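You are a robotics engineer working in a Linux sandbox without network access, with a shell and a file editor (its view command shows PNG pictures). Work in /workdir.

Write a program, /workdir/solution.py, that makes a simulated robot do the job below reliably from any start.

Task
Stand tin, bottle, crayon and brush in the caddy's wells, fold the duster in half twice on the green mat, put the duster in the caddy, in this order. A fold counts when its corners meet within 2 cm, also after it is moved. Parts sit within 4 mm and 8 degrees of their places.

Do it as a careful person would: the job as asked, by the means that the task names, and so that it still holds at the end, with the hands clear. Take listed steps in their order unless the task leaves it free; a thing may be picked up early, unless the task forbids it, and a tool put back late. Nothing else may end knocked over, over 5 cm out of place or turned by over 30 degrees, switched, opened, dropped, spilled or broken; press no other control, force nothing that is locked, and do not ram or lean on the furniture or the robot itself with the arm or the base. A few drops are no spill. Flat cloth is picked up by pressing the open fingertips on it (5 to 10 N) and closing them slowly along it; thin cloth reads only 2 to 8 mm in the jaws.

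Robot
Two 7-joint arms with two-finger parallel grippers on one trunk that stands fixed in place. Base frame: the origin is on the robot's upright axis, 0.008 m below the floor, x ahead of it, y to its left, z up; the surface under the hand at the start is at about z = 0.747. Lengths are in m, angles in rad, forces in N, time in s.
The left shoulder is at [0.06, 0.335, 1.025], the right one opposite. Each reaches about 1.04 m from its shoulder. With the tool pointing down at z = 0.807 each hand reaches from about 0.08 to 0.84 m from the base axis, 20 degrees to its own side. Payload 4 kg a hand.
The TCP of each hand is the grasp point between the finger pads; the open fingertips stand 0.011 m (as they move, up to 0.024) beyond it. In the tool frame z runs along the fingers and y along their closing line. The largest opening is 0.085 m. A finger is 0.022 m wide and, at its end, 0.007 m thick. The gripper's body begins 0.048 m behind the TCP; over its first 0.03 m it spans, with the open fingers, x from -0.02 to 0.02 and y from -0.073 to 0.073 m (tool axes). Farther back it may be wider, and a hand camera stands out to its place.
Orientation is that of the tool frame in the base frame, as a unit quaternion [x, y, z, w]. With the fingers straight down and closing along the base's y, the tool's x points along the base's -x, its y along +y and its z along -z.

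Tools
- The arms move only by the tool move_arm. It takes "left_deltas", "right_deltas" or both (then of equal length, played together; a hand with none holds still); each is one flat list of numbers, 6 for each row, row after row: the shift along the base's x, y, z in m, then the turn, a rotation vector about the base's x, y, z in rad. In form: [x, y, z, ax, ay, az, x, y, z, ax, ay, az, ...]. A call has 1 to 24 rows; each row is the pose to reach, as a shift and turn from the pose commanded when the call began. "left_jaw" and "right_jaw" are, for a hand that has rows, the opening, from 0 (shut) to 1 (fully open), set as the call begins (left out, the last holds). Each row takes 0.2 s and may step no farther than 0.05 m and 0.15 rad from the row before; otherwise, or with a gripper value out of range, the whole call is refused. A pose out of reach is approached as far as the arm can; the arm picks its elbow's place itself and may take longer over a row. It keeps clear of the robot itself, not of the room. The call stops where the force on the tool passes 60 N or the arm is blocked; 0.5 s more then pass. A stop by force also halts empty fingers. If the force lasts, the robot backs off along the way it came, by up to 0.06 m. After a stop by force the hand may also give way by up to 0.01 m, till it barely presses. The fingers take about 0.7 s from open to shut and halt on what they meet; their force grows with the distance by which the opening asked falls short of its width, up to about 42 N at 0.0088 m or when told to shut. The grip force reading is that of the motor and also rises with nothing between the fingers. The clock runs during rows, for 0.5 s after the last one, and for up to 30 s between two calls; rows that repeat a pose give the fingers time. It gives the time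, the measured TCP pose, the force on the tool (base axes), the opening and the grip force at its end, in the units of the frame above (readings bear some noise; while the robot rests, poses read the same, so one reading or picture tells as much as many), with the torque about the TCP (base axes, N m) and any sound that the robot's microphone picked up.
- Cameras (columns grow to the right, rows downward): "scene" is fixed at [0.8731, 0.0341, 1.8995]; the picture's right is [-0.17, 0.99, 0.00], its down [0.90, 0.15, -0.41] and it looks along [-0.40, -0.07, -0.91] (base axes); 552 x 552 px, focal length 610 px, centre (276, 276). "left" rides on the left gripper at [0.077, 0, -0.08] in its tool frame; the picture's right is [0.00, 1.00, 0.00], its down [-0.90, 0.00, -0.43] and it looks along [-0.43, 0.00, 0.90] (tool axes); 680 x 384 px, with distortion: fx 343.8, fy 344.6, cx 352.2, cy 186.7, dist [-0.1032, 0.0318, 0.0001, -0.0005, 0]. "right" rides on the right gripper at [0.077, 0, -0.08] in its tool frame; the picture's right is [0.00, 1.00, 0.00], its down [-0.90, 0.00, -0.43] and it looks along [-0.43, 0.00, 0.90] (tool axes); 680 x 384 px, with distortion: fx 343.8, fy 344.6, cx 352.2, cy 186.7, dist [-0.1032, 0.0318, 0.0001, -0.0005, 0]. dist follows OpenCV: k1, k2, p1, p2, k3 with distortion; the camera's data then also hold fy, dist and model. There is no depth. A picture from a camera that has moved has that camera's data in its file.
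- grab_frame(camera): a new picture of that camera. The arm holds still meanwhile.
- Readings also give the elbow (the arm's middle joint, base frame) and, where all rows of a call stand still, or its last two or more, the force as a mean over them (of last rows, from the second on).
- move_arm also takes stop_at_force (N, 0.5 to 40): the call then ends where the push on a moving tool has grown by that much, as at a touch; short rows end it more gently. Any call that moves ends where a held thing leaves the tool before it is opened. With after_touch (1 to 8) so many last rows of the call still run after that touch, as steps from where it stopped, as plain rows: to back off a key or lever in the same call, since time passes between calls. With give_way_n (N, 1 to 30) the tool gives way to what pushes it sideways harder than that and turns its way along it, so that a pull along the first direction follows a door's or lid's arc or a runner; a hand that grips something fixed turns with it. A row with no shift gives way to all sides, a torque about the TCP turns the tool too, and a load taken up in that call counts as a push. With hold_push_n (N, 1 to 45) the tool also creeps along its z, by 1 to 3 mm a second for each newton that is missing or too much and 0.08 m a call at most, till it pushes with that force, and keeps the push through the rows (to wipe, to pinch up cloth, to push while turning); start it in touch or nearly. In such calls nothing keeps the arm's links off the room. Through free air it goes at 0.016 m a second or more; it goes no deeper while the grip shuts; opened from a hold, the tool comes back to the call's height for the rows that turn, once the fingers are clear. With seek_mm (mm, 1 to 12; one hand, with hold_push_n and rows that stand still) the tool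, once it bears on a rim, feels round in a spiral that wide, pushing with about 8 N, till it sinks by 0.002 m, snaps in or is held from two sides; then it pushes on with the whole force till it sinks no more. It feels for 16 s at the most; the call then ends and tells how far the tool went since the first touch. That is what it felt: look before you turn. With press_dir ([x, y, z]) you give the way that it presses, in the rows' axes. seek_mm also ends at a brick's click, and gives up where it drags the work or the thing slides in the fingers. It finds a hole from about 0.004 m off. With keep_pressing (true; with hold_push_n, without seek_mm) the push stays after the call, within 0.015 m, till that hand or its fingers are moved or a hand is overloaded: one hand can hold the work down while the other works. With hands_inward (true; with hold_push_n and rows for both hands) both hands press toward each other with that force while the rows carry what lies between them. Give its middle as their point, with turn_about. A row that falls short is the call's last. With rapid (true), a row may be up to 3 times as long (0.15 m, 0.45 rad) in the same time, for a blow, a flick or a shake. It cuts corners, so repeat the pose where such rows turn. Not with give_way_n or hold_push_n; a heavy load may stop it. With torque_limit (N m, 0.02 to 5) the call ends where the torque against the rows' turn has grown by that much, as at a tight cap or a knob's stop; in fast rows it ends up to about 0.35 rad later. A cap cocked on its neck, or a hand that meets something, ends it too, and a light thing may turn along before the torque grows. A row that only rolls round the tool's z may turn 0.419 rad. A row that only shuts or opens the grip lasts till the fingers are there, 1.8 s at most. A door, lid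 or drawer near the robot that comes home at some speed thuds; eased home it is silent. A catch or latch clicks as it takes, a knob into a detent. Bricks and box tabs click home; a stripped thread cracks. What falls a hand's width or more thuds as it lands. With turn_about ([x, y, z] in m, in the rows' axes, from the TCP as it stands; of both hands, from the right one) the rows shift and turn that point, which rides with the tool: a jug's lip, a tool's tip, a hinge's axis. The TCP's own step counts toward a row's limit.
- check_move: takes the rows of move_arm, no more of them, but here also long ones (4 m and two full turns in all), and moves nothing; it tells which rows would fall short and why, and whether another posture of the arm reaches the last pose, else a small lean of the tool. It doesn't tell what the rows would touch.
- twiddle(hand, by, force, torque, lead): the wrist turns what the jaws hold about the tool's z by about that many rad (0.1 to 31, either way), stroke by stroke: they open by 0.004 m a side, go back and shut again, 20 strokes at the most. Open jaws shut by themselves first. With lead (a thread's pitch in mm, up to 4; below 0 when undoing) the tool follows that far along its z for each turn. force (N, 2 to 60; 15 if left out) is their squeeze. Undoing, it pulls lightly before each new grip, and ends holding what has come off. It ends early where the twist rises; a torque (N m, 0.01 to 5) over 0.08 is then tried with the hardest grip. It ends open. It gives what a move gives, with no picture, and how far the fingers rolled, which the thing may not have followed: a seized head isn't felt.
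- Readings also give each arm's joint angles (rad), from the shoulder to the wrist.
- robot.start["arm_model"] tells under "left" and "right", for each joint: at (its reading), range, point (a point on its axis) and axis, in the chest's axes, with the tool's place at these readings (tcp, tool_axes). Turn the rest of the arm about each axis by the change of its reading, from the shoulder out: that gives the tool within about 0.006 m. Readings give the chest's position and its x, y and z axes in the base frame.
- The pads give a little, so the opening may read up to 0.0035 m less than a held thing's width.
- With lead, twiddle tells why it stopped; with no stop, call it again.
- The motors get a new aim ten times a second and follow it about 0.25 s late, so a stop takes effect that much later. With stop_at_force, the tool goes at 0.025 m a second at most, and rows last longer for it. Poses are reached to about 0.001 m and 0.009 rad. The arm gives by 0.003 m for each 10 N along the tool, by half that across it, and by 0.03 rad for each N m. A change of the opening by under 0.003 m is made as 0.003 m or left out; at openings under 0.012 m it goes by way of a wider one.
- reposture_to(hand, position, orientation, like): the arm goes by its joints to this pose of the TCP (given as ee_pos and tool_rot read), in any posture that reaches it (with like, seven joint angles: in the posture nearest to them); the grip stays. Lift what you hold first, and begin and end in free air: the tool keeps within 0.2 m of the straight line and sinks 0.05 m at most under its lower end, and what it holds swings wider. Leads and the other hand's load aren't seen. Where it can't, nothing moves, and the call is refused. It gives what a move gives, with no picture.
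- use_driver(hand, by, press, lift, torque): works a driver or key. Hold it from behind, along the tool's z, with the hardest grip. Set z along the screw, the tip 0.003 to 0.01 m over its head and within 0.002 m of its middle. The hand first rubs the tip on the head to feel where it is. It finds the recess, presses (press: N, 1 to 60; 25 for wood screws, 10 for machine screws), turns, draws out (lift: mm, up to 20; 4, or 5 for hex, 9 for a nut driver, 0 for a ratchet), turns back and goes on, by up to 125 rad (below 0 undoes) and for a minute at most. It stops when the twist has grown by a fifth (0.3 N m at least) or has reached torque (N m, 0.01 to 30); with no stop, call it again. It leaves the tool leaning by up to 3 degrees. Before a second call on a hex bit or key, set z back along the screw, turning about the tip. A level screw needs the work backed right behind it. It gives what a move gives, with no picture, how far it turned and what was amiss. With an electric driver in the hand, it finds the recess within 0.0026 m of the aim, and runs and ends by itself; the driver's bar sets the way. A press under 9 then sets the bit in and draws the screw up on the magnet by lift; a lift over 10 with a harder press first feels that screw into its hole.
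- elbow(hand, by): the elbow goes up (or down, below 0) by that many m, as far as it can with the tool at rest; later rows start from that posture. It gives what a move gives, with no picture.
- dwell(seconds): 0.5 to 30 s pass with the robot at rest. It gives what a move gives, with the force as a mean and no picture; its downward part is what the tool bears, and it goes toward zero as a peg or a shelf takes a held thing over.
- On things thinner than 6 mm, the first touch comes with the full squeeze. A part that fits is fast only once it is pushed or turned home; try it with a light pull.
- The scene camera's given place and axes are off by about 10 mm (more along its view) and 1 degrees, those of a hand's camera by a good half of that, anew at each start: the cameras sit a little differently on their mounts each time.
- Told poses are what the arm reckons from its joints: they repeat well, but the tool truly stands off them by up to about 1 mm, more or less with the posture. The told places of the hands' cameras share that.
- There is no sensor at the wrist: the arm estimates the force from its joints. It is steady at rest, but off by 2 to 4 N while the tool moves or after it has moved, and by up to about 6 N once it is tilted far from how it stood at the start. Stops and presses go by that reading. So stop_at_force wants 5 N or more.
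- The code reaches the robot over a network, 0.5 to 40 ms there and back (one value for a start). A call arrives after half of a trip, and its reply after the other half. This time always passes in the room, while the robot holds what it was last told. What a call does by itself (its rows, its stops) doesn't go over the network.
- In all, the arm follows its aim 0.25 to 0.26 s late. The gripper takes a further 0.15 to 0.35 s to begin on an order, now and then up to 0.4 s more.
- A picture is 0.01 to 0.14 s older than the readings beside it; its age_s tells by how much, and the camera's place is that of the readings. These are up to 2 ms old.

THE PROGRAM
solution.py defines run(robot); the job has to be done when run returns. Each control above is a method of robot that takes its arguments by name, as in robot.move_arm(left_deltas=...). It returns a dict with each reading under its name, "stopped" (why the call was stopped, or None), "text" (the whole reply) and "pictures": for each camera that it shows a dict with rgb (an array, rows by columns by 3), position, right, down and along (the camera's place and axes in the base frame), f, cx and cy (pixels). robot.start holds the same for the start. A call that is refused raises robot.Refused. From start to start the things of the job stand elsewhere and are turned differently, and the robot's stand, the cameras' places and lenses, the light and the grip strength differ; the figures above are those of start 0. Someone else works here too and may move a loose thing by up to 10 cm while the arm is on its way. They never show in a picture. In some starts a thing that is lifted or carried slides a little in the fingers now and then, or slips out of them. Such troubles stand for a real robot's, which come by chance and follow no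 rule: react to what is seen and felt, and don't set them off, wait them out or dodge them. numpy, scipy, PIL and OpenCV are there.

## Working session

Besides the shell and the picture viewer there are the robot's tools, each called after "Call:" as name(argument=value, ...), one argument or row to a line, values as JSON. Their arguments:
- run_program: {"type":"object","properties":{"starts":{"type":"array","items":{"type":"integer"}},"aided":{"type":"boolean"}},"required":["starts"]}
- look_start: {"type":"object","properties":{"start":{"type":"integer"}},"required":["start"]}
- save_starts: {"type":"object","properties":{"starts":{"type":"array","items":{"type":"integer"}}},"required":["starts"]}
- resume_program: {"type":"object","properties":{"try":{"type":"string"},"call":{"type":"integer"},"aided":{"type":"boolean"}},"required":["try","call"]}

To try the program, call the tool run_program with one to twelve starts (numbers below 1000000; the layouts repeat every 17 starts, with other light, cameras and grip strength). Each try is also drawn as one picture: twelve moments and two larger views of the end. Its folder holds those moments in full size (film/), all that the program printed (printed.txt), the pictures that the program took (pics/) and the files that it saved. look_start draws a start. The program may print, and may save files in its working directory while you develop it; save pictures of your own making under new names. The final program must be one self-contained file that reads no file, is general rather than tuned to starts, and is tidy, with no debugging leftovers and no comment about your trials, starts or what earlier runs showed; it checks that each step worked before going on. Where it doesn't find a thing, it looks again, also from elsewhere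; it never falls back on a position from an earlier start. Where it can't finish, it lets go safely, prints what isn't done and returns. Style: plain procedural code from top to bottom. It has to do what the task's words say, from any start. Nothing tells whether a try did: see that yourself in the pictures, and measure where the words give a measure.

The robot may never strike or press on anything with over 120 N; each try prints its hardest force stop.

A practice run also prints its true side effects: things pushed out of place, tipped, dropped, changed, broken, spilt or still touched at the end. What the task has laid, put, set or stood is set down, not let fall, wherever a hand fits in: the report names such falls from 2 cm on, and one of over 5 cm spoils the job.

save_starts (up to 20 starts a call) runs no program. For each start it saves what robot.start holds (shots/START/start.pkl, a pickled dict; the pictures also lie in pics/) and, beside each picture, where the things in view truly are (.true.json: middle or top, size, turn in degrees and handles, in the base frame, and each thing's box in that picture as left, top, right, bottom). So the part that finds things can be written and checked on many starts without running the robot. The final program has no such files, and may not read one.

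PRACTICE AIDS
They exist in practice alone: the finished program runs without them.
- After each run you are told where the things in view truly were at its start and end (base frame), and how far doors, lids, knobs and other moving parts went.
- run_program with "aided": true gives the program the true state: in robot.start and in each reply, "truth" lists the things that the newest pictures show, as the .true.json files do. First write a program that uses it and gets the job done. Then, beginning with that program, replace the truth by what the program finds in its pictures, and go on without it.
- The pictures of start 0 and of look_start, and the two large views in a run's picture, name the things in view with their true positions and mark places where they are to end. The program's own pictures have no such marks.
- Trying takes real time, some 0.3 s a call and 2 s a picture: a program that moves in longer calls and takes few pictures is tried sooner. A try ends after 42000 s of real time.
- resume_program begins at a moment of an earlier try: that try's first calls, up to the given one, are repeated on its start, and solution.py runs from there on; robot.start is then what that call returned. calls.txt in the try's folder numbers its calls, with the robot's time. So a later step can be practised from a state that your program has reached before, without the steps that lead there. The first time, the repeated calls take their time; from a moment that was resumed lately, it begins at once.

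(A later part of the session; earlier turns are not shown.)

```bash
cd /workdir; cat dev/c_things.py dev/d_stand.py
```

```text
# ---------------------------------------------------------------- finding the four things

def facing(thing, eye, points):
    """Which of these points on the thing it doesn't itself hide from the eye (all in its own axes)."""
    heights, radii, _ = zip(*thing["profile"])
    path = points[:, None] + unit(eye - points)[:, None] * np.arange(0.0015, 0.06, 0.002)[:, None]
    out = np.linalg.norm(np.maximum(np.abs(path[..., :2]) - thing["core"], 0), axis=-1)
    inside = (out < np.interp(path[..., 2], heights, radii) - 0.0002) & (path[..., 2] > 0.0002) & (path[..., 2] < heights[-1] - 0.0002)
    return ~inside.any(1) & (points[:, 2] >= thing.get("sunk", 0.0))


def shape(thing):
    """The thing's rings, one for each profile row, and points spread over its coloured bands."""
    if "rings" not in thing:
        rows = thing["profile"]
        thing["rings"] = [outline(*thing["core"], radius, height, 0.003) for height, radius, _ in rows]
        thing["paint"] = {}
        for (z0, r0, colour), (z1, r1, _) in zip(rows, rows[1:]):
            for part in (0.3, 0.7):
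                thing["paint"].setdefault(colour, []).extend(outline(*thing["core"], r0 + part * (r1 - r0), z0 + part * (z1 - z0), 0.006)[0])
        for part in (0.35, 0.75):
            for end in (0, -1):
                thing["paint"].setdefault(rows[end][2], []).extend(thing["rings"][end][0][::2] * [part, part, 1])
        thing["paint"] = {colour: np.array(points) for colour, points in thing["paint"].items()}
    return thing["rings"], thing["paint"]


def body(thing, pose):
    """Points all over the thing in this pose (foot, axes)."""
    return pose[0] + np.vstack([ring[::3] for ring, _ in shape(thing)[0]]) @ pose[1].T


def middle_of(thing, pose):
    return pose[0] + pose[1][:, 2] * thing["profile"][-1][0] / 2


def thing_edges(thing, eye, up):
    """Points and tangents of the edges that show from the eye, all in the thing's own axes; low bare metal mirrors the mat."""
    rows, rings = thing["profile"], shape(thing)[0]
    points, tangents = [], []
    for i, (ring, along) in enumerate(rings):
        outside = np.cross(along, UP)
        sides = [-UP if j < 0 else UP if j == len(rows) - 1 else
                 outside * (rows[j + 1][0] - rows[j][0]) - UP * (rows[j + 1][1] - rows[j][1]) for j in (i - 1, i)]
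        below, above = [((eye - ring) * side).sum(1) > 0 for side in sides]
        shows = (below | above) if i in (0, len(rows) - 1) or rows[i][2] != rows[i - 1][2] else (below != above)
        points += list(ring[shows])
        tangents += list(along[shows])
    for (z0, r0, _), (z1, r1, _) in zip(rows, rows[1:]):
        cosine = (r0 + (r1 - r0) / (z1 - z0) * (eye[2] - z0)) / np.hypot(*eye[:2])
        if abs(cosine) < 0.9 and not any(thing["core"]):
            for angle in bearing(eye) + np.arccos(cosine) * np.array([-1, 1]):
                low, high = r0 * heading(angle) + z0 * UP, r1 * heading(angle) + z1 * UP
                for part in np.arange(0.0015, z1 - z0, 0.003) / (z1 - z0):
                    points.append(low + part * (high - low))
                    tangents.append(unit(high - low))
    points, tangents = np.array(points), np.array(tangents)
    keep = facing(thing, eye, points)
    if rows[-1][2] == "metal":
        keep &= (points[:, 2] >= rows[1][0]) & (points[:, 2] <= rows[2][0]) | (points @ up > up[2] * rows[-1][0] / 2 + 0.008)
    return points[keep], tangents[keep]


def contrast_image(view):
    if "lab" not in view:
        view["lab"] = cv2.cvtColor(view["rgb"].astype(np.float32) / 255, cv2.COLOR_RGB2Lab)
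    return view["lab"]


def likeness(view, thing, feet, axes):
    """How much the picture looks like the thing with its foot at each of these nearby places, and how much of it is in view."""
    middle = feet.mean(0)
    eye = (camera_pose(view)[0] - middle) @ axes
    centre = axes[:, 2] * thing["profile"][-1][0] / 2
    shifts = (project(view, feet + centre) - project(view, middle + centre))[:, None]
    points, tangents = thing_edges(thing, eye, axes[2])
    pixels, normals = picture_normals(view, middle + points[::2] @ axes.T, tangents[::2] @ axes.T)
    across = normals * max(2.0, 0.002 * view["f"] / np.linalg.norm(eye))
    seen = sample(unhidden(view), pixels + shifts)
    steps = np.linalg.norm(sample(contrast_image(view), pixels + shifts + across) - sample(contrast_image(view), pixels + shifts - across), axis=-1)
    score = ((np.minimum(steps / 22, 1) * seen).sum(1) / np.maximum(seen.sum(1), 5)) ** 2
    rim = project(view, middle + points @ axes.T)
    for colour, points in shape(thing)[1].items():
        pixels = project(view, middle + points @ axes.T)
        mirrors_mat = (colour == "metal") & (points @ axes[2] < (points @ axes[2]).max() - 0.0015)
        pixels = pixels[facing(thing, eye, points) & ~mirrors_mat & (np.linalg.norm(pixels[:, None] - rim, axis=-1).min(1) > 1.6)]
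        if len(pixels) > 2:
            pixels = pixels + shifts
            hits = sample(colours(view)[colour] * unhidden(view), pixels).sum(1)
            score = score * (0.1 + 0.9 * (hits + 1) / (sample(unhidden(view), pixels).sum(1) + 2)) ** 0.6
    return score, seen.mean(1)


def fit_thing(view, thing, pose, loose, frame=np.eye(3), reaches=(7, 4, 2.5, 2.5)):
    """Fit a pose (foot, axes) to the thing's edges; `loose` is how far it may shift along and turn about the frame's axes.

    Gives the pose and the share of the edges in view that were found."""
    centre = middle_of(thing, pose)

    def moved(values):
        spin = turn(frame @ (values * loose)[3:])
        return centre + frame @ (values * loose)[:3] + spin @ (pose[0] - centre), spin @ pose[1]

    def misfit(values):
        foot, axes = moved(values)
        return np.r_[((project(view, foot + points[good] @ axes.T) - found[good]) * normals[good]).sum(1), np.tile(values, 4) * 0.3]

    values = np.zeros(6)
    for reach in reaches:
        foot, axes = moved(values)
        points, tangents = thing_edges(thing, (camera_pose(view)[0] - foot) @ axes, axes[2])
        pixels, normals = picture_normals(view, foot + points @ axes.T, tangents @ axes.T)
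        found, size = find_edges(contrast_image(view), pixels, normals, reach)
        seen = sample(unhidden(view), pixels) > 0.99
        good = seen & (size > 4)
        if good.sum() < 10:
            return pose, 0.0
        values = least_squares(misfit, values, loss="cauchy", f_scale=reach / 4, max_nfev=15).x
    return moved(values), (np.abs(misfit(values)[:good.sum()]) < 1.5).sum() / max(seen.sum(), len(points) / 3)


def attitudes(thing, fallen):
    """The ways in which the thing can stand, or else rest after a fall, with the height of its foot's middle."""
    upright = [turn([0, 0, yaw]) for yaw in (np.arange(10) * np.pi / 10 if any(thing["core"]) else [0])]
    lying = [turn([0, 0, yaw]) @ turn([np.pi / 2, 0, 0]) for yaw in np.arange(20) * np.pi / 10]
    choices = lying + [axes @ turn([np.pi, 0, 0]) for axes in upright if thing["profile"][-1][0] < 0.04] if fallen else upright
    return [(axes, -body(thing, (np.zeros(3), axes))[:, 2].min()) for axes in choices]


def ground(points):
    """The height over the mat of what a thing would rest on at these places."""
    inner = local(S["caddy"], points)
    on_caddy = (np.abs(inner[..., :2]) < CADDY_HALF).all(-1)
    return np.where((np.abs((inner - TRAY)[..., :2]) < TRAY_HALF).all(-1), TRAY_FLOOR, on_caddy * CADDY_TOP)


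def search_thing(views, thing, centres, fallen=False):
    """The likeliest poses of the thing within 4 cm of these places, best first, as (score, pose)."""
    found = []
    for centre in centres:
        showing = [view for view in views if sample(unhidden(view), project(view, level_grid(centre, 0.041, 0.04, 0.02))).max() > 0]
        for axes, height in attitudes(thing, fallen) if showing else []:
            middles = level_grid(centre, 0.041, 0.0035, height).reshape(-1, 3)
            feet = middles + ground(middles)[:, None] * UP - middle_of(thing, (0, axes)) * [1, 1, 0]
            scores, seen = np.array([likeness(view, thing, feet, axes) for view in showing]).transpose(1, 0, 2)
            score = (scores * seen ** 3).sum(0) / np.maximum((seen ** 3).sum(0), 0.7)
            score *= (np.abs(local(S["mat"], feet)[:, :2]) < MAT_HALF + 0.005).all(1)
            found.append((score.max(), (feet[score.argmax()], axes)))
    return sorted(found, key=lambda each: -each[0])


def mat_places():
    """Places that cover the part of the mat which the arms reach."""
    return placed(S["mat"], [[x, y, 0] for x in np.arange(-0.30, 0.2, 0.08) for y in np.arange(-0.4, 0.41, 0.08)])


def rate_thing(view, thing, pose):
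    """The pose fitted where the thing rests, and how well it then agrees with the picture (0 to 1)."""
    fits = []
    for tilt, weight in ((0.0, 1.0), (0.04, 0.75)):
        fitted, share = fit_thing(view, thing, pose, np.array([0.01, 0.01, 0, tilt, tilt, 0.3]))
        fits.append((weight * share ** 3 * likeness(view, thing, fitted[0][None], fitted[1])[0][0] ** 0.5, fitted))
        if not 0.06 < fits[0][0] < 0.5:
            break
    return max(fits, key=lambda fit: fit[0] * (fit[1][1][:, 2] @ pose[1][:, 2] > np.cos(0.15)))


def propped(thing, pose, slope):
    """A lying pose with the thing's top raised by this angle, as where it rests on a rim."""
    middle, spin = middle_of(thing, pose), turn(slope * np.cross(pose[1][:, 2], UP))
    return middle + spin @ (pose[0] - middle), spin @ pose[1]


def spot_thing(view, thing, near):
    """The pose of the thing where it stands, lies or leans near this place in a close picture, or None."""
    fits = [(0.2, None)]
    for fallen in (False, True):
        if max(fit[0] for fit in fits) < 0.6:
            poses = [pose for _, pose in search_thing([view], thing, [near], fallen)[:4]]
            fits += [rate_thing(view, thing, pose) for pose in poses]
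    if max(fit[0] for fit in fits) <= 0.2:
        fits += [rate_thing(view, thing, propped(thing, pose, slope)) for pose in poses[:2] for slope in (-0.38, -0.25, -0.13, 0.13, 0.25, 0.38)]
    print('   spot', np.round([f[0] for f in fits[1:]], 2), (max(fits, key=lambda fit: fit[0])[1] or [np.zeros(1)])[0].round(3))  # DBG
    return max(fits, key=lambda fit: fit[0])[1]


def likely_places(views, thing, fallen):
    """Where on the mat the thing seems to be in these pictures, likeliest first."""
    rated = [max((rate_thing(view, thing, pose) for view in views), key=lambda fit: fit[0]) + (score,)
             for score, pose in search_thing(views, thing, mat_places(), fallen)[:10] if score > 0.05]
    poses = []
    for _, pose, _ in sorted(rated, key=lambda each: -each[0] * each[2] ** 0.5):
        if all(np.linalg.norm(middle_of(thing, pose) - middle_of(thing, other)) > 0.03 for other in poses):
            poses.append(pose)
    return poses[:3]


# ---------------------------------------------------------------- getting to know the bench

def look_from(hand, target, distance, aside=0.0, lean=0.0):
    """A picture of the target, with the camera turned `aside` from the arm's own direction."""
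    travel(hand, *viewpoint(hand, target, distance, bearing(target - SHOULDER[hand]) + aside, lean), JAW)
    return look(hand)


def survey(hand, round_=0):
    """Pictures from high up that together show the mat; each round looks from other places."""
    park(other_hand(hand))
    places = placed(S["mat"], [[-0.14 + 0.07 * (round_ % 2), y, 0] for y in (0.15, -0.12)])
    return [look_from(hand, place, 0.46, S["mat"][2] - bearing(place - SHOULDER[hand]) + 0.4 * round_, 0.3) for place in places]


def locate_caddy(views):
    """Find the caddy in these pictures or in new ones, and then in one from right above it."""
    for round_ in range(3):
        rough = rough_caddy(views)
        for _ in range(2):
            if rough is not None:
                view = look_from("right", at_height(rough, CADDY_TOP), 0.38, 0.5 * round_, 0.3)
                frame = find_caddy(view)
                if frame is not None:
                    S["caddy"] = frame
                    return view
                rough = rough_caddy([view])
        views = survey("right", round_)
    raise RuntimeError("the caddy was not found")


def feel_table():
    """The mat's height from a light touch on the tray's floor, or None."""
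    park("left")
    spot = placed(S["caddy"], TRAY + (TRAY_FLOOR + tip_reach(0) + 0.012) * UP)
    spot -= 0.05 * heading(bearing(spot - SHOULDER["right"]))
    travel("right", spot, reaching("right", spot + 0.1 * UP, tool_axes(0.0)), 0.0)
    touched = not shift("right", -0.024 * UP, speed=0.012, stop_at_force=6)
    height = tool_pose("right")[0][2] - tip_reach(0) + 0.0005 - TRAY_FLOOR
    return height if touched and abs(height - S["table"]) < 0.008 else None


def learn_bench():
    """Find mat, caddy and things, and work out how the cameras sit on the hands."""
    move(jaws={hand: JAW for hand in HANDS}, wait=2,
         **{hand: [(np.array([0.56, -0.23 * SENSE[hand], 1.16]), tool_axes(0, 0.45))] for hand in HANDS})
    overview = [look(hand) for hand in HANDS]
    S["mat"] = find_mat(overview)
    if S["mat"] is None:
        S["mat"] = find_mat(overview + [look("scene")])
    if S["mat"] is None:
        raise RuntimeError("the green mat was not found")
    for round_ in range(3):
        park("left")
        views = [locate_caddy(overview)]
        views += [look_from("right", placed(S["caddy"], [0, y, CADDY_TOP]), 0.25, aside + 0.2 * round_)
                  for y, aside in ((0.09, -1.6), (-0.03, -0.2), (0.09, 1.1), (0.05, 2.3))]
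        park("right")
        views += [look_from("left", at_height(S["caddy"], CADDY_TOP), 0.33, aside + 0.2 * round_) for aside in (1.3, 0, -1.6)]
        frame = calibrate(views, S["caddy"])
        if frame is not None:
            break
        S["mount"] = {camera: np.zeros(6) for camera in S["mount"]}
        S["table"] = TABLE_GUESS
    else:
        raise RuntimeError("the cameras could not be checked against the caddy")
    S["caddy"] = frame
    print('cal0', S["caddy"].round(4), round(S["table"], 4))  # DBG
    frame = calibrate(views, frame, feel_table())
    S["caddy"] = S["caddy"] if frame is None else frame
    S["mat"] = find_mat(overview)
    print('cal', S["caddy"].round(4), round(S["table"], 4), S["mat"].round(3), tr('caddy'))  # DBG
    views = overview + survey("right")
    for name, thing in THINGS.items():
        S["poses"][name] = next(iter(likely_places(views[1:], thing, False)), None)
    note_duster(views)


def note_duster(views):
    """Remember where the duster lies, so that the fingers keep off it."""
    grid = level_grid(S["mat"], 0.55, 0.004, 0.008)
    on_mat = (np.abs(local(S["mat"], grid)[..., :2]) < MAT_HALF).all(-1)
    patch = largest_patch(ndimage.binary_opening((colour_map(views, "yellow", grid)[0] > 0.7) & on_mat, np.ones((2, 2))))
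    heights = np.minimum(ndimage.distance_transform_edt(patch) * 0.006, 0.05)
    S["heap"] = (grid + heights[..., None] * UP)[::2, ::2][patch[::2, ::2]]
< truncated lines 285-332 >
...2] - beyond * np.cos(lean) - dip))
        yield spot + (beyond - tip_reach(width)) * axes[:, 2], axes, width


def merit(hand, place, axes, width, points):
    """How good a tool pose is for taking or leaving a thing; below 0 it can't be used."""
    if not (in_reach(hand, place, axes) and in_reach(hand, place + 0.09 * UP, axes)):
        return -1.0
    room = min(clearance(place - back * axes[:, 2], axes, width, points) for back in (0, 0.02, 0.05))
    twist = abs(arm_angles(hand, place, axes)[3])
    return 1 + min(room, 0.012) / 0.004 - 0.03 * twist ** 2 - 0.6 * (twist > 2.4)


def plan_carry(hand, name, pose, goal, tips=(0.0,), yaws=np.arange(24) * np.pi / 12):
    """The best way to take the thing and leave its lowest middle at the goal, tipped by one of `tips`.

    Gives (merit, tool pose that takes it, width, tool pose that leaves it), or None."""
    thing, points, best = THINGS[name], obstacles(name), None
    for tip in tips:
        for lean in ((0, 0.15, 0.3, 0.45, 0.6) if tip == 0 else (-0.4, -0.55)):
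            for place, axes, width in grips(thing, pose, lean):
                taking = merit(hand, place, axes, width + 0.02, points) - abs(lean)
                tipped = turn(tip * axes[:, 1])
                if taking < 0 or best and taking + 4 < best[0] or tip and (tipped @ pose[1])[2, 2] < pose[1][2, 2] + 0.9:
                    continue
                for yaw in yaws:
                    spin = turn([0, 0, yaw - bearing((tipped @ pose[1])[:, 0])]) @ tipped
                    hanging = (body(thing, pose) - place) @ spin.T
                    end = goal - np.r_[(spin @ (middle_of(thing, pose) - place))[:2], hanging[:, 2].min()]
                    leaving = merit(hand, end, spin @ axes, width + 0.012, points[points[:, 2] > goal[2] + 0.014])
                    if leaving > 0 and (best is None or taking + leaving > best[0]):
                        best = (taking + leaving, (place, axes), width, (end, spin @ axes))
    return best


def free_places(name, near):
    """Places on the mat in both hands' reach with room round them, the nearest first."""
    places = level_grid([0.48, 0.0], 0.2, 0.04, 0).reshape(-1, 3)
    places = places[(np.abs(local(S["mat"], places)[:, :2]) < MAT_HALF - 0.06).all(1) & (ground(places) == 0)]
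    room = np.linalg.norm((places[:, None] - obstacles(name))[..., :2], axis=-1).min(1)
    return places[np.argsort(0.1 * np.linalg.norm(places - near, axis=1) - np.minimum(room, 0.10))]


def plan_step(name, pose):
    """The next carry that brings the thing nearer to standing in its well, as (hand, plan, whether it ends in the well)."""
    thing = THINGS[name]
    if pose[1][2, 2] > 0.7:
        yaws = S["caddy"][2] + np.pi / 2 + (np.array([0, np.pi]) if any(thing["core"]) else np.arange(24) * np.pi / 12)
        for hand in HANDS[::-1]:
            plan = plan_carry(hand, name, pose, well_place(name, WELL_FLOOR), yaws=yaws)
            if plan:
                return hand, plan, True
    goals = free_places(name, pose[0])[:2]
    for tip in (np.pi / 2, 0.0):
        yaws = np.arange(24) * np.pi / 12 if tip else np.arange(-2, 3) * 0.25 - np.pi / 2
        plans = [(hand, plan_carry(hand, name, pose, goal, (tip,), yaws), False) for hand in HANDS for goal in goals]
        if any(each[1] for each in plans):
            return max((each for each in plans if each[1]), key=lambda each: each[1][0])
    raise RuntimeError(f"the {name} is out of reach")


def look_at_thing(name, near, aside=-1.1):
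    hand = "right" if np.linalg.norm((near - SHOULDER["right"])[:2]) < 0.85 else "left"
    park(other_hand(hand))
    return look_from(hand, at_height(near, 0.03), 0.22, aside)


def locate_thing(name):
    """The thing's pose from a close look; where it is not as last seen, search the whole mat for it."""
    thing, last = THINGS[name], S["poses"][name]
    if last is not None:
        view = look_at_thing(name, middle_of(thing, last))
        pose = spot_thing(view, thing, middle_of(thing, last))
        if pose:
            return pose
    for round_ in range(3):
        views = survey(HANDS[round_ != 1], round_)
        note_duster(views)
        for fallen in (False, True):
            for guess in likely_places(views, thing, fallen):
                near = middle_of(thing, guess)
                view = look_at_thing(name, near, (-1.1, 1.1, 0.0)[round_])
                pose = spot_thing(view, thing, near)
                if pose:
                    return pose
    raise RuntimeError(f"the {name} was not found")


def take_thing(hand, name, grip, width):
    """Close the fingers on the thing, unless it is no longer where it was seen."""
    thing, (place, axes) = THINGS[name], grip
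    clear = body(thing, S["poses"][name])[:, 2].max() + 0.04 - place[2]
    if not travel(hand, place - clear / -axes[2, 2] * axes[:, 2], axes, width + 0.02):
        return False
    for final in (False, True):
        rating, pose = rate_thing(look(hand), thing, S["poses"][name])
        off = pose[0] - S["poses"][name][0]
        print('   take', round(rating, 2), (off * 1000).round(1), (1000 * (middle_of(thing, pose) - tr(name, 'centre'))).round(1))  # DBG
        if rating < 0.15 or np.linalg.norm(off) > 0.005:
            return False
        S["poses"][name], place = pose, place + off
        if not final and not go(hand, place, axes, speed=0.025, stop_at_force=10, wait=1):
            return False
    set_jaw(hand, width - 0.007)
    return abs(opening(hand) - width) < 0.004


def in_hand(hand, held):
    """The pose of a thing that lies at `held` in the tool's frame."""
    place, axes = tool_pose(hand)
    return place + axes @ held[0], axes @ held[1]


def in_tool(hand, pose):
    place, axes = tool_pose(hand)
    return (pose[0] - place) @ axes, axes.T @ pose[1]


def seen_in_hand(view, hand, thing, held):
    """Where the thing shows in the fingers, which let it slide down and turn a little between them; None if it doesn't."""
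    (foot, axes), across = in_hand(hand, held), tool_pose(hand)[1][:, 1]
    level = unit(np.cross(UP, across))
    frame = np.column_stack([level, across, np.cross(level, across)])
    pivot, fits = tool_pose(hand)[0], []
    for swing in (0.0, -0.15, 0.15, -0.3, 0.3, -0.45, 0.45, -0.6, 0.6):
        for slide in (0.0, -0.004, 0.004, 0.008, 0.012, 0.016, 0.02, 0.024):
            guess = pivot + turn(swing * across) @ (foot + slide * frame[:, 2] - pivot), turn(swing * across) @ axes
            pose, share = fit_thing(view, thing, guess, np.array([0.0005 + abs(swing) / 200, 0.0003, 0.002, 0.004, 0.02 + abs(swing) / 10, 0.015]),
                                    frame, (6, 3, 2.5))
            fits.append((share - 2 * abs(slide) - 0.2 * abs(swing) - 0.5 * np.linalg.norm(pose[1][:, 2] - guess[1][:, 2]), pose))
            if share > 0.92:
                break
        if not swing and max(fit[0] for fit in fits) > 0.7:
            break
    share, pose = max(fits, key=lambda fit: fit[0])
    print('   in hand', round(share, 2), len(fits), (1000 * (in_tool(hand, pose)[0] - held[0])).round(1), np.degrees(Rotation.from_matrix(in_tool(hand, pose)[1] @ held[1].T).as_rotvec()).round(1))  # DBG
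    return in_tool(hand, pose) if share > 0.5 else None


def lower_thing(hand, held, height):
    """Lower the held thing till it bears, and give the height of its foot then."""
    shift(hand, (S["table"] + height - 0.004 - in_hand(hand, held)[0][2]) * UP, speed=0.012, stop_at_force=6)
    return in_hand(hand, held)[0][2] - S["table"]


def insert_thing(hand, name, held, width, first_sight):
    """Line the held thing up with its well and lower it in. Tells whether it went down to the well's floor."""
    thing = THINGS[name]
    for attempt in range(4):
        view = look(hand)
        frame, share = fit_caddy(view, S["caddy"], 8)
        print('   caddy', round(share, 2), (1000 * (frame - S["caddy"])).round(1))  # DBG
        sight = seen_in_hand(view, hand, thing, held)
        if share < 0.4 or abs(opening(hand) - width) > 0.004:
            return False
        S["caddy"] = frame
        if sight and (first_sight is None or np.linalg.norm(body(thing, sight) - body(thing, first_sight), axis=1).max() > 0.0012):
            held = first_sight = sight
        foot, axes = in_hand(hand, held)
        print('   held err', (1000 * (middle_of(thing, (foot, axes)) - tr(name, 'centre'))).round(1), 'tilt', np.degrees(np.arccos(min(1, axes[2, 2]))).round(1), tr(name, 'tilt'))  # DBG
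        spin = turn(np.cross(axes[:, 2], UP))
        if any(thing["core"]):
            spin = turn([0, 0, wrap(frame[2] + np.pi / 2 - bearing((spin @ axes)[:, 0]), np.pi)]) @ spin
        axes = spin @ tool_pose(hand)[1]
        settle(hand, well_place(name, CADDY_TOP + 0.003) - axes @ held[0], axes)
        height = lower_thing(hand, held, WELL_FLOOR)
        print('   lowered', round(height, 4))  # DBG
        if height > CADDY_TOP + 0.002:
            foot, axes = in_hand(hand, held)
            held, height = in_tool(hand, (at_height(foot, CADDY_TOP), axes)), CADDY_TOP
        elif height > WELL_FLOOR + 0.005 and attempt > 0:
            shift(hand, 0.0, wait=5, hold_push_n=6, seek_mm=3 + attempt, press_dir=[0, 0, -1])
            height = in_hand(hand, held)[0][2] - S["table"]
            say('   seek %.4f' % height, hand)  # DBG
        if height < WELL_FLOOR + 0.005:
            return True
        shift(hand, (CADDY_TOP + 0.006 - height) * UP, speed=0.05, wait=1)
    return False


def passing_height(thing, held, width, mark, points):
    """The least height of the TCP at which the hand and the held thing pass over these points at a waymark."""
    place, axes = pose_at(mark)
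    camera = [[0.11, y, -0.068] for y in (-0.04, 0.04)]
    hull = np.vstack([body(thing, held), camera] + finger_parts(width)) @ axes.T
    gaps = np.linalg.norm((points - place)[:, :2], axis=1)[:, None] - np.linalg.norm(hull[:, :2], axis=1)
    return 0.021 + (points[:, 2:] - hull[:, 2])[gaps < 0.018].max(initial=S["table"] - hull[:, 2].min())


def carry_thing(hand, name, held, end, above):
    """Carry the held thing to `above` over the tool pose `end`, by a low way that bends round what is tall."""
    points = obstacles(name)
    first, last = waymarks(hand, [end])
    parts = np.linspace(0, 1, 3 + int(max(np.linalg.norm((last - first)[:3]) / 0.016, np.linalg.norm((last - first)[3:]) / 0.1)))
    side = np.r_[heading(bearing(last - first) + np.pi / 2), np.zeros(4)]
    ways = [first + np.outer(parts, last - first) + np.outer(np.sin(np.pi * parts), bow * side) for bow in (0, -0.05, 0.05, -0.1, 0.1)]
    costs = []
    for way in ways:
        needed = np.array([passing_height(THINGS[name], held, opening(hand), mark, points) for mark in way])
        needed[[0, -1]] = np.maximum(needed[[0, -1]], [first[2] + 0.01, last[2] + above])
        way[:, 2] = (needed - 0.6 * np.linalg.norm(way[:, None, :2] - way[:, :2], axis=-1)).max(1)
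        length = np.linalg.norm(np.diff(way[:, :3], axis=0), axis=1).sum()
        usable = (np.abs(local(S["mat"], way[:, :3])[:, :2]) < MAT_HALF - 0.04).all() and all(in_reach(hand, *pose_at(mark)) for mark in way)
        costs.append(length * (way[:, 2].mean() - min(first[2], last[2])) + (not usable) * (1 + (way is not ways[0])))
    way = ways[np.argmin(costs)]
    return move(speed=0.12, wait=1, **{hand: [pose_at(mark) for mark in way]})


def let_go(hand, width):
    """Open the fingers a little and draw them back."""
    set_jaw(hand, width + 0.012, wait=3)
    shift(hand, -0.055 * tool_pose(hand)[1][:, 2] + 0.01 * UP, speed=0.1)


def check_caddy(target, aside=-0.6):
    """A close picture of this place on the caddy (in its own frame), which is looked for anew if it has moved."""
    park("left")
    for _ in range(3):
        view = look_from("right", placed(S["caddy"], target), 0.26, aside)
        frame, share = fit_caddy(view, S["caddy"], 14)
        if share > 0.55:
            S["caddy"] = frame
            return view
        locate_caddy([view])
    raise RuntimeError("the caddy was lost from sight")


def is_seated(view, name):
    """Whether the picture shows the thing standing on the floor of its well."""
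    thing = dict(THINGS[name], sunk=CADDY_TOP - WELL_FLOOR)
    home = (well_place(name, WELL_FLOOR), turn([0, 0, S["caddy"][2] + np.pi / 2]))
    pose, share = fit_thing(view, thing, home, np.array([0.001, 0.001, 0.0003, 0.01, 0.01, 0.02]), reaches=(4, 2.5, 2.5))
    score = likeness(view, thing, pose[0][None], pose[1])[0][0]
    top = pose[0] + (shape(thing)[0][-1][0] * [0.6, 0.6, 1]) @ pose[1].T
    coloured = sample(colours(view)[thing["profile"][-1][2]], project(view, top)).mean()
    print('   seated?', name, round(share, 2), round(score, 2), round(coloured, 2), (1000 * (pose[0] - home[0])).round(1), tr(name))  # DBG
    seated = share > 0.6 and score > 0.07 and coloured > 0.4 and np.linalg.norm(pose[0] - home[0]) < 0.0045 and pose[1][2, 2] > np.cos(0.14)
    if seated:
        S["poses"][name] = pose
    return seated


def stands_in_well(name):
    return any(is_seated(check_caddy([THINGS[name]["well"] / 2, WELL_ROW - 0.02, CADDY_TOP], aside), name) for aside in (-0.6, 0.8))


def stand_thing(name):
    """Stand one thing in its well; one that has fallen is first stood up on the mat."""
    thing = THINGS[name]
    for _ in range(10):
        pose = S["poses"][name] = locate_thing(name)
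        hand, (_, grip, width, end), to_well = plan_step(name, pose)
        print(name, S["now"]["time"], hand, to_well, 'merit', round(_, 2), 'lean', np.linalg.norm(split_turn(grip[1])[1]).round(2), 'yaws', round(split_turn(grip[1])[0], 2), round(split_turn(end[1])[0], 2))  # DBG
        park(other_hand(hand))
        if not take_thing(hand, name, grip, width):
            let_go(hand, width + 0.008)
            continue
        grip, held = tool_pose(hand), in_tool(hand, S["poses"][name])
        squared = turn(np.cross(held[1][:, 2], unit(held[1][:, 2] * [1, 0, 1]))) @ held[1]
        held = (middle_of(thing, held) * [1, 0, 1] - middle_of(thing, (0, squared)), squared)
        sight = seen_in_hand(look(hand), hand, thing, held)
        arrived = carry_thing(hand, name, held, end, CADDY_TOP - WELL_FLOOR + 0.021)
        done = arrived and to_well and insert_thing(hand, name, held, width, sight)
        if not done and opening(hand) > width - 0.005:
            if to_well or not arrived:
                spare = free_places(name, grip[0])[0] - np.r_[middle_of(thing, pose)[:2], body(thing, pose)[:, 2].min()]
                end = (grip[0] + spare, grip[1])
                carry_thing(hand, name, held, end, 0.015)
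            go(hand, end[0] + 0.02 * UP, end[1], speed=0.08)
            shift(hand, -0.026 * UP, speed=0.012, stop_at_force=6)
        S["poses"][name] = in_hand(hand, held)
        let_go(hand, width)
        if to_well and stands_in_well(name):
            return
    raise RuntimeError(f"the {name} would not go into its well")
```

```bash
cd /workdir; cat dev/q.sh dev/s.py dev/w.sh dev/tag.py dev/off2.py dev/sub.py; ls runs | tail -40; python3 dev/s.py 113; df -h /workdir | tail -1
```

```text
#!/bin/bash
cd /workdir; date; RS=$(ls runs | tail -${1:-1}); for R in $RS; do grep -vE "corner \[|duster area" runs/$R/log.txt | cut -c1-200; done;  ALL=1 dev/w.sh ${2:-0.75} ${3:-6} $RS
import sys,glob,re
for R in sorted(glob.glob('/workdir/runs/%s*'%sys.argv[1])):
    o=[];v=''
    for l in open(R+'/log.txt'):
        if ' V {' in l: v=l.split('V ')[1].strip()
        elif 'CLOTH' in l: o=[]
        elif 'ROUND' in l: o.append(' '+re.search(r'area (\S+)',l).group(1).replace('0.','').replace('1.0','10'))
        elif 'by hem' in l: o.append('O' if 'over' in l else 'H')
        elif 'kite' in l: m=re.search(r'kite \[\[ *(\d+)',l); o.append('K'+(m.group(1)[:2] if m else '-'))
        elif 'fetch' in l: o.append('F')
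        elif 'ACT' in l: o.append(l.split('ACT')[1].split()[0])
        elif 'pinched' in l and ', 0.0)' in l: o.append('x')
        elif 'left the tool' in l: o.append('!')
        elif '!stop' in l and o: o.append('#')
        elif '!short' in l and o and o[-1]!='~': o.append('~')
        elif 'FOLD1' in l or 'FOLD2' in l or 'STOWED' in l: o.append('\n       %s:%s %s'%(l.split()[0],l.split()[1],(re.findall(r'\[[^]]*\]',l)[0]+str(re.findall(r'gaps \[[^]]*\]',l)))))
        elif 'REDO' in l: o.append(' REDO\n     ')
        elif 'CYCLE' in l: o.append(' <%d>\n   '%l.count('True'))
        elif 'Stopped' in l or 'Error' in l: o.append(' '+l.strip()[:50])
    print(R[14:],v,''.join(o))
#!/bin/bash
# w.sh scale ncols run[:first[:last]]... ; only the pictures of rounds unless ALL=1
cd /workdir; python3 - "$@" <<'P'
import sys,glob,cv2,re,os,numpy as np
sc,nc=float(sys.argv[1]),int(sys.argv[2]); ims=[]
for a in sys.argv[3:]:
    R,*ab=a.split(':'); ab=[int(x) for x in ab]+[0,9999][len(ab):]; R='runs/'+R
    ns={int(l.split()[0]) for l in open(R+'/log.txt') if re.search('ROUND|FOLD|STOWED',l)}
    ims+=[cv2.imread(f) for f in sorted(glob.glob(R+'/d[0-9]*.png')) for n in [int(f.split('/d')[-1][:3])] if ab[0]<=n<=ab[1] and (os.environ.get('ALL') or n in ns)]
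    if not os.environ.get('PACK'): ims+=[np.zeros((360,360,3),np.uint8)]*(-len(ims)%nc)
ims+=[np.zeros((360,360,3),np.uint8)]*(-len(ims)%nc)
o=np.vstack([np.hstack(ims[i:i+nc]) for i in range(0,len(ims),nc)]);cv2.imwrite('dev/t.png',cv2.resize(o,None,fx=sc,fy=sc,interpolation=cv2.INTER_AREA))
P
import sys,re,cv2,numpy as np,glob
pat,sc,nc=sys.argv[1],float(sys.argv[2]),int(sys.argv[3]); ims=[]
for R in sys.argv[4:]:
  for R in sorted(glob.glob('/workdir/runs/'+R+'*')):
    ims+=[cv2.imread('%s/d%03d.png'%(R,int(l.split()[0]))) for l in open(R+'/log.txt') if re.search(pat,l)]
ims=[i for i in ims if i is not None]
ims+=[np.zeros_like(ims[0])]*(-len(ims)%nc)
o=np.vstack([np.hstack(ims[i:i+nc]) for i in range(0,len(ims),nc)]);cv2.imwrite('/workdir/dev/t.png',cv2.resize(o,None,fx=sc,fy=sc,interpolation=cv2.INTER_AREA))
import pickle,cv2,numpy as np,glob,re,sys
np.set_printoptions(suppress=True,linewidth=200,precision=4)
src=''.join(open(f).read() for f in sorted(glob.glob('/workdir/dev/[a-h]_*.py')))
exec('\n'.join(l for l in src.split('\n') if not l.endswith('# DBG')))
def load(R):
    return pickle.load(open(glob.glob('/workdir/runs/%s*/pics.pkl'%R)[0],'rb'))
def use(p): S.update(p['S']); return p
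def sub(f,a,b):
    f='/workdir/dev/'+f;s=open(f).read(); assert s.count(a)==1,(f,a[:60],s.count(a)); open(f,'w').write(s.replace(a,b))
def redef(f,name,b):
    import re
    f='/workdir/dev/'+f;s=open(f).read();m=re.search(r'^def %s\(.*?(?=\n\n\n|\n*\Z)'%name,s,re.S|re.M);assert m,name
    t=s[:m.start()]+b.strip('\n')+s[m.end():] if b else s[:m.start()]+s[m.end():].lstrip('\n')
    open(f,'w').write(t)
107_start131
108_start131
109_start131
110_start136
110_start137
110_start138
110_start139
110_start140
110_start141
110_start142
110_start143
110_start145
110_start147
110_start148
110_start149
111_start140
112_start131
113_start138
113_start150
113_start151
113_start152
113_start153
113_start154
113_start157
113_start158
113_start159
113_start160
113_start165
113_start166
114_start157
115_start159
116_start159
117_start157
118_start159
119_start159
120_start159
121_start159
122_start159
123_start157
124_start159
113_start138   24x~c 18ch 59ch 98~ 26c!! 20c~! 105 Stopped: the duster was not found
113_start150   16ch 92 94 95oc 31xooo 26c!! 24ch 112 Stopped: the duster would not lie flat
113_start151   23xch 73ch 57ch 80ch 33~ 26ch 94 Stopped: the duster would not lie flat
113_start152   20c 28ch 98
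       62:FOLD1 [0.164 0.321]['gaps [309, 315, 5, 3, 313, 312]']
       76:FOLD2 [0.162 0.159]['gaps [6, 7, 4, 2, 7, 6]']
       86:STOWED [0.158 0.161]['gaps [6, 7, 2, 5, 7, 8]']
113_start153   22xch 53xoch 58ch 51ch 97 100
       92:FOLD1 [0.161 0.328]['gaps [6, 4, 309, 311, 315, 305]']
       106:FOLD2 [0.165 0.155]['gaps [2, 4, 5, 11, 8, 9]']
       116:STOWED [0.153 0.163]['gaps [3, 7, 7, 6, 8, 7]']
113_start154   24c!h 96 101
       61:FOLD1 [0.162 0.325]['gaps [4, 9, 314, 309, 317, 306]']
       75:FOLD2 [0.165 0.158]['gaps [2, 3, 7, 7, 6, 6]']
       85:STOWED [0.161 0.16 ]['gaps [5, 1, 12, 13, 15, 10]']
113_start157   21ch 97 100
       52:FOLD1 [0.161 0.337]['gaps [314, 314, 12, 18, 325, 303]']
       66:FOLD2 [0.164 0.162]['gaps [16, 14, 4, 19, 17, 10]']
       76:STOWED [0.164 0.16 ]['gaps [24, 170, 8, 155, 25, 163]']
113_start158   21ch 37!x~ 24x~ch 96ch 69c 29c!! 100 Stopped: the duster would not lie flat
113_start159   23ch 66c 30 28ch 97 99 100
       78:FOLD1 [0.159 0.329]['gaps [313, 309, 9, 12, 319, 303]']
       92:FOLD2 [0.16  0.156]['gaps [12, 10, 7, 10, 5, 14]']
       102:STOWED [0.159 0.163]['gaps [63, 11, 65, 6, 10, 57]']
113_start160   23!x!xc!h 96~ 30ch 48~ 32~ 117 Stopped: the duster would not lie flat
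113_start165   25!xooch 97 102~ REDO
      31ch 52och 70ch 79~c 125 Stopped: the duster would not lie flat
113_start166   23 33 27 26 33 26 40! 19 27 30 33 73 Stopped: the duster would not lie flat
/dev/vda        252G   14G   69G  17% /
```

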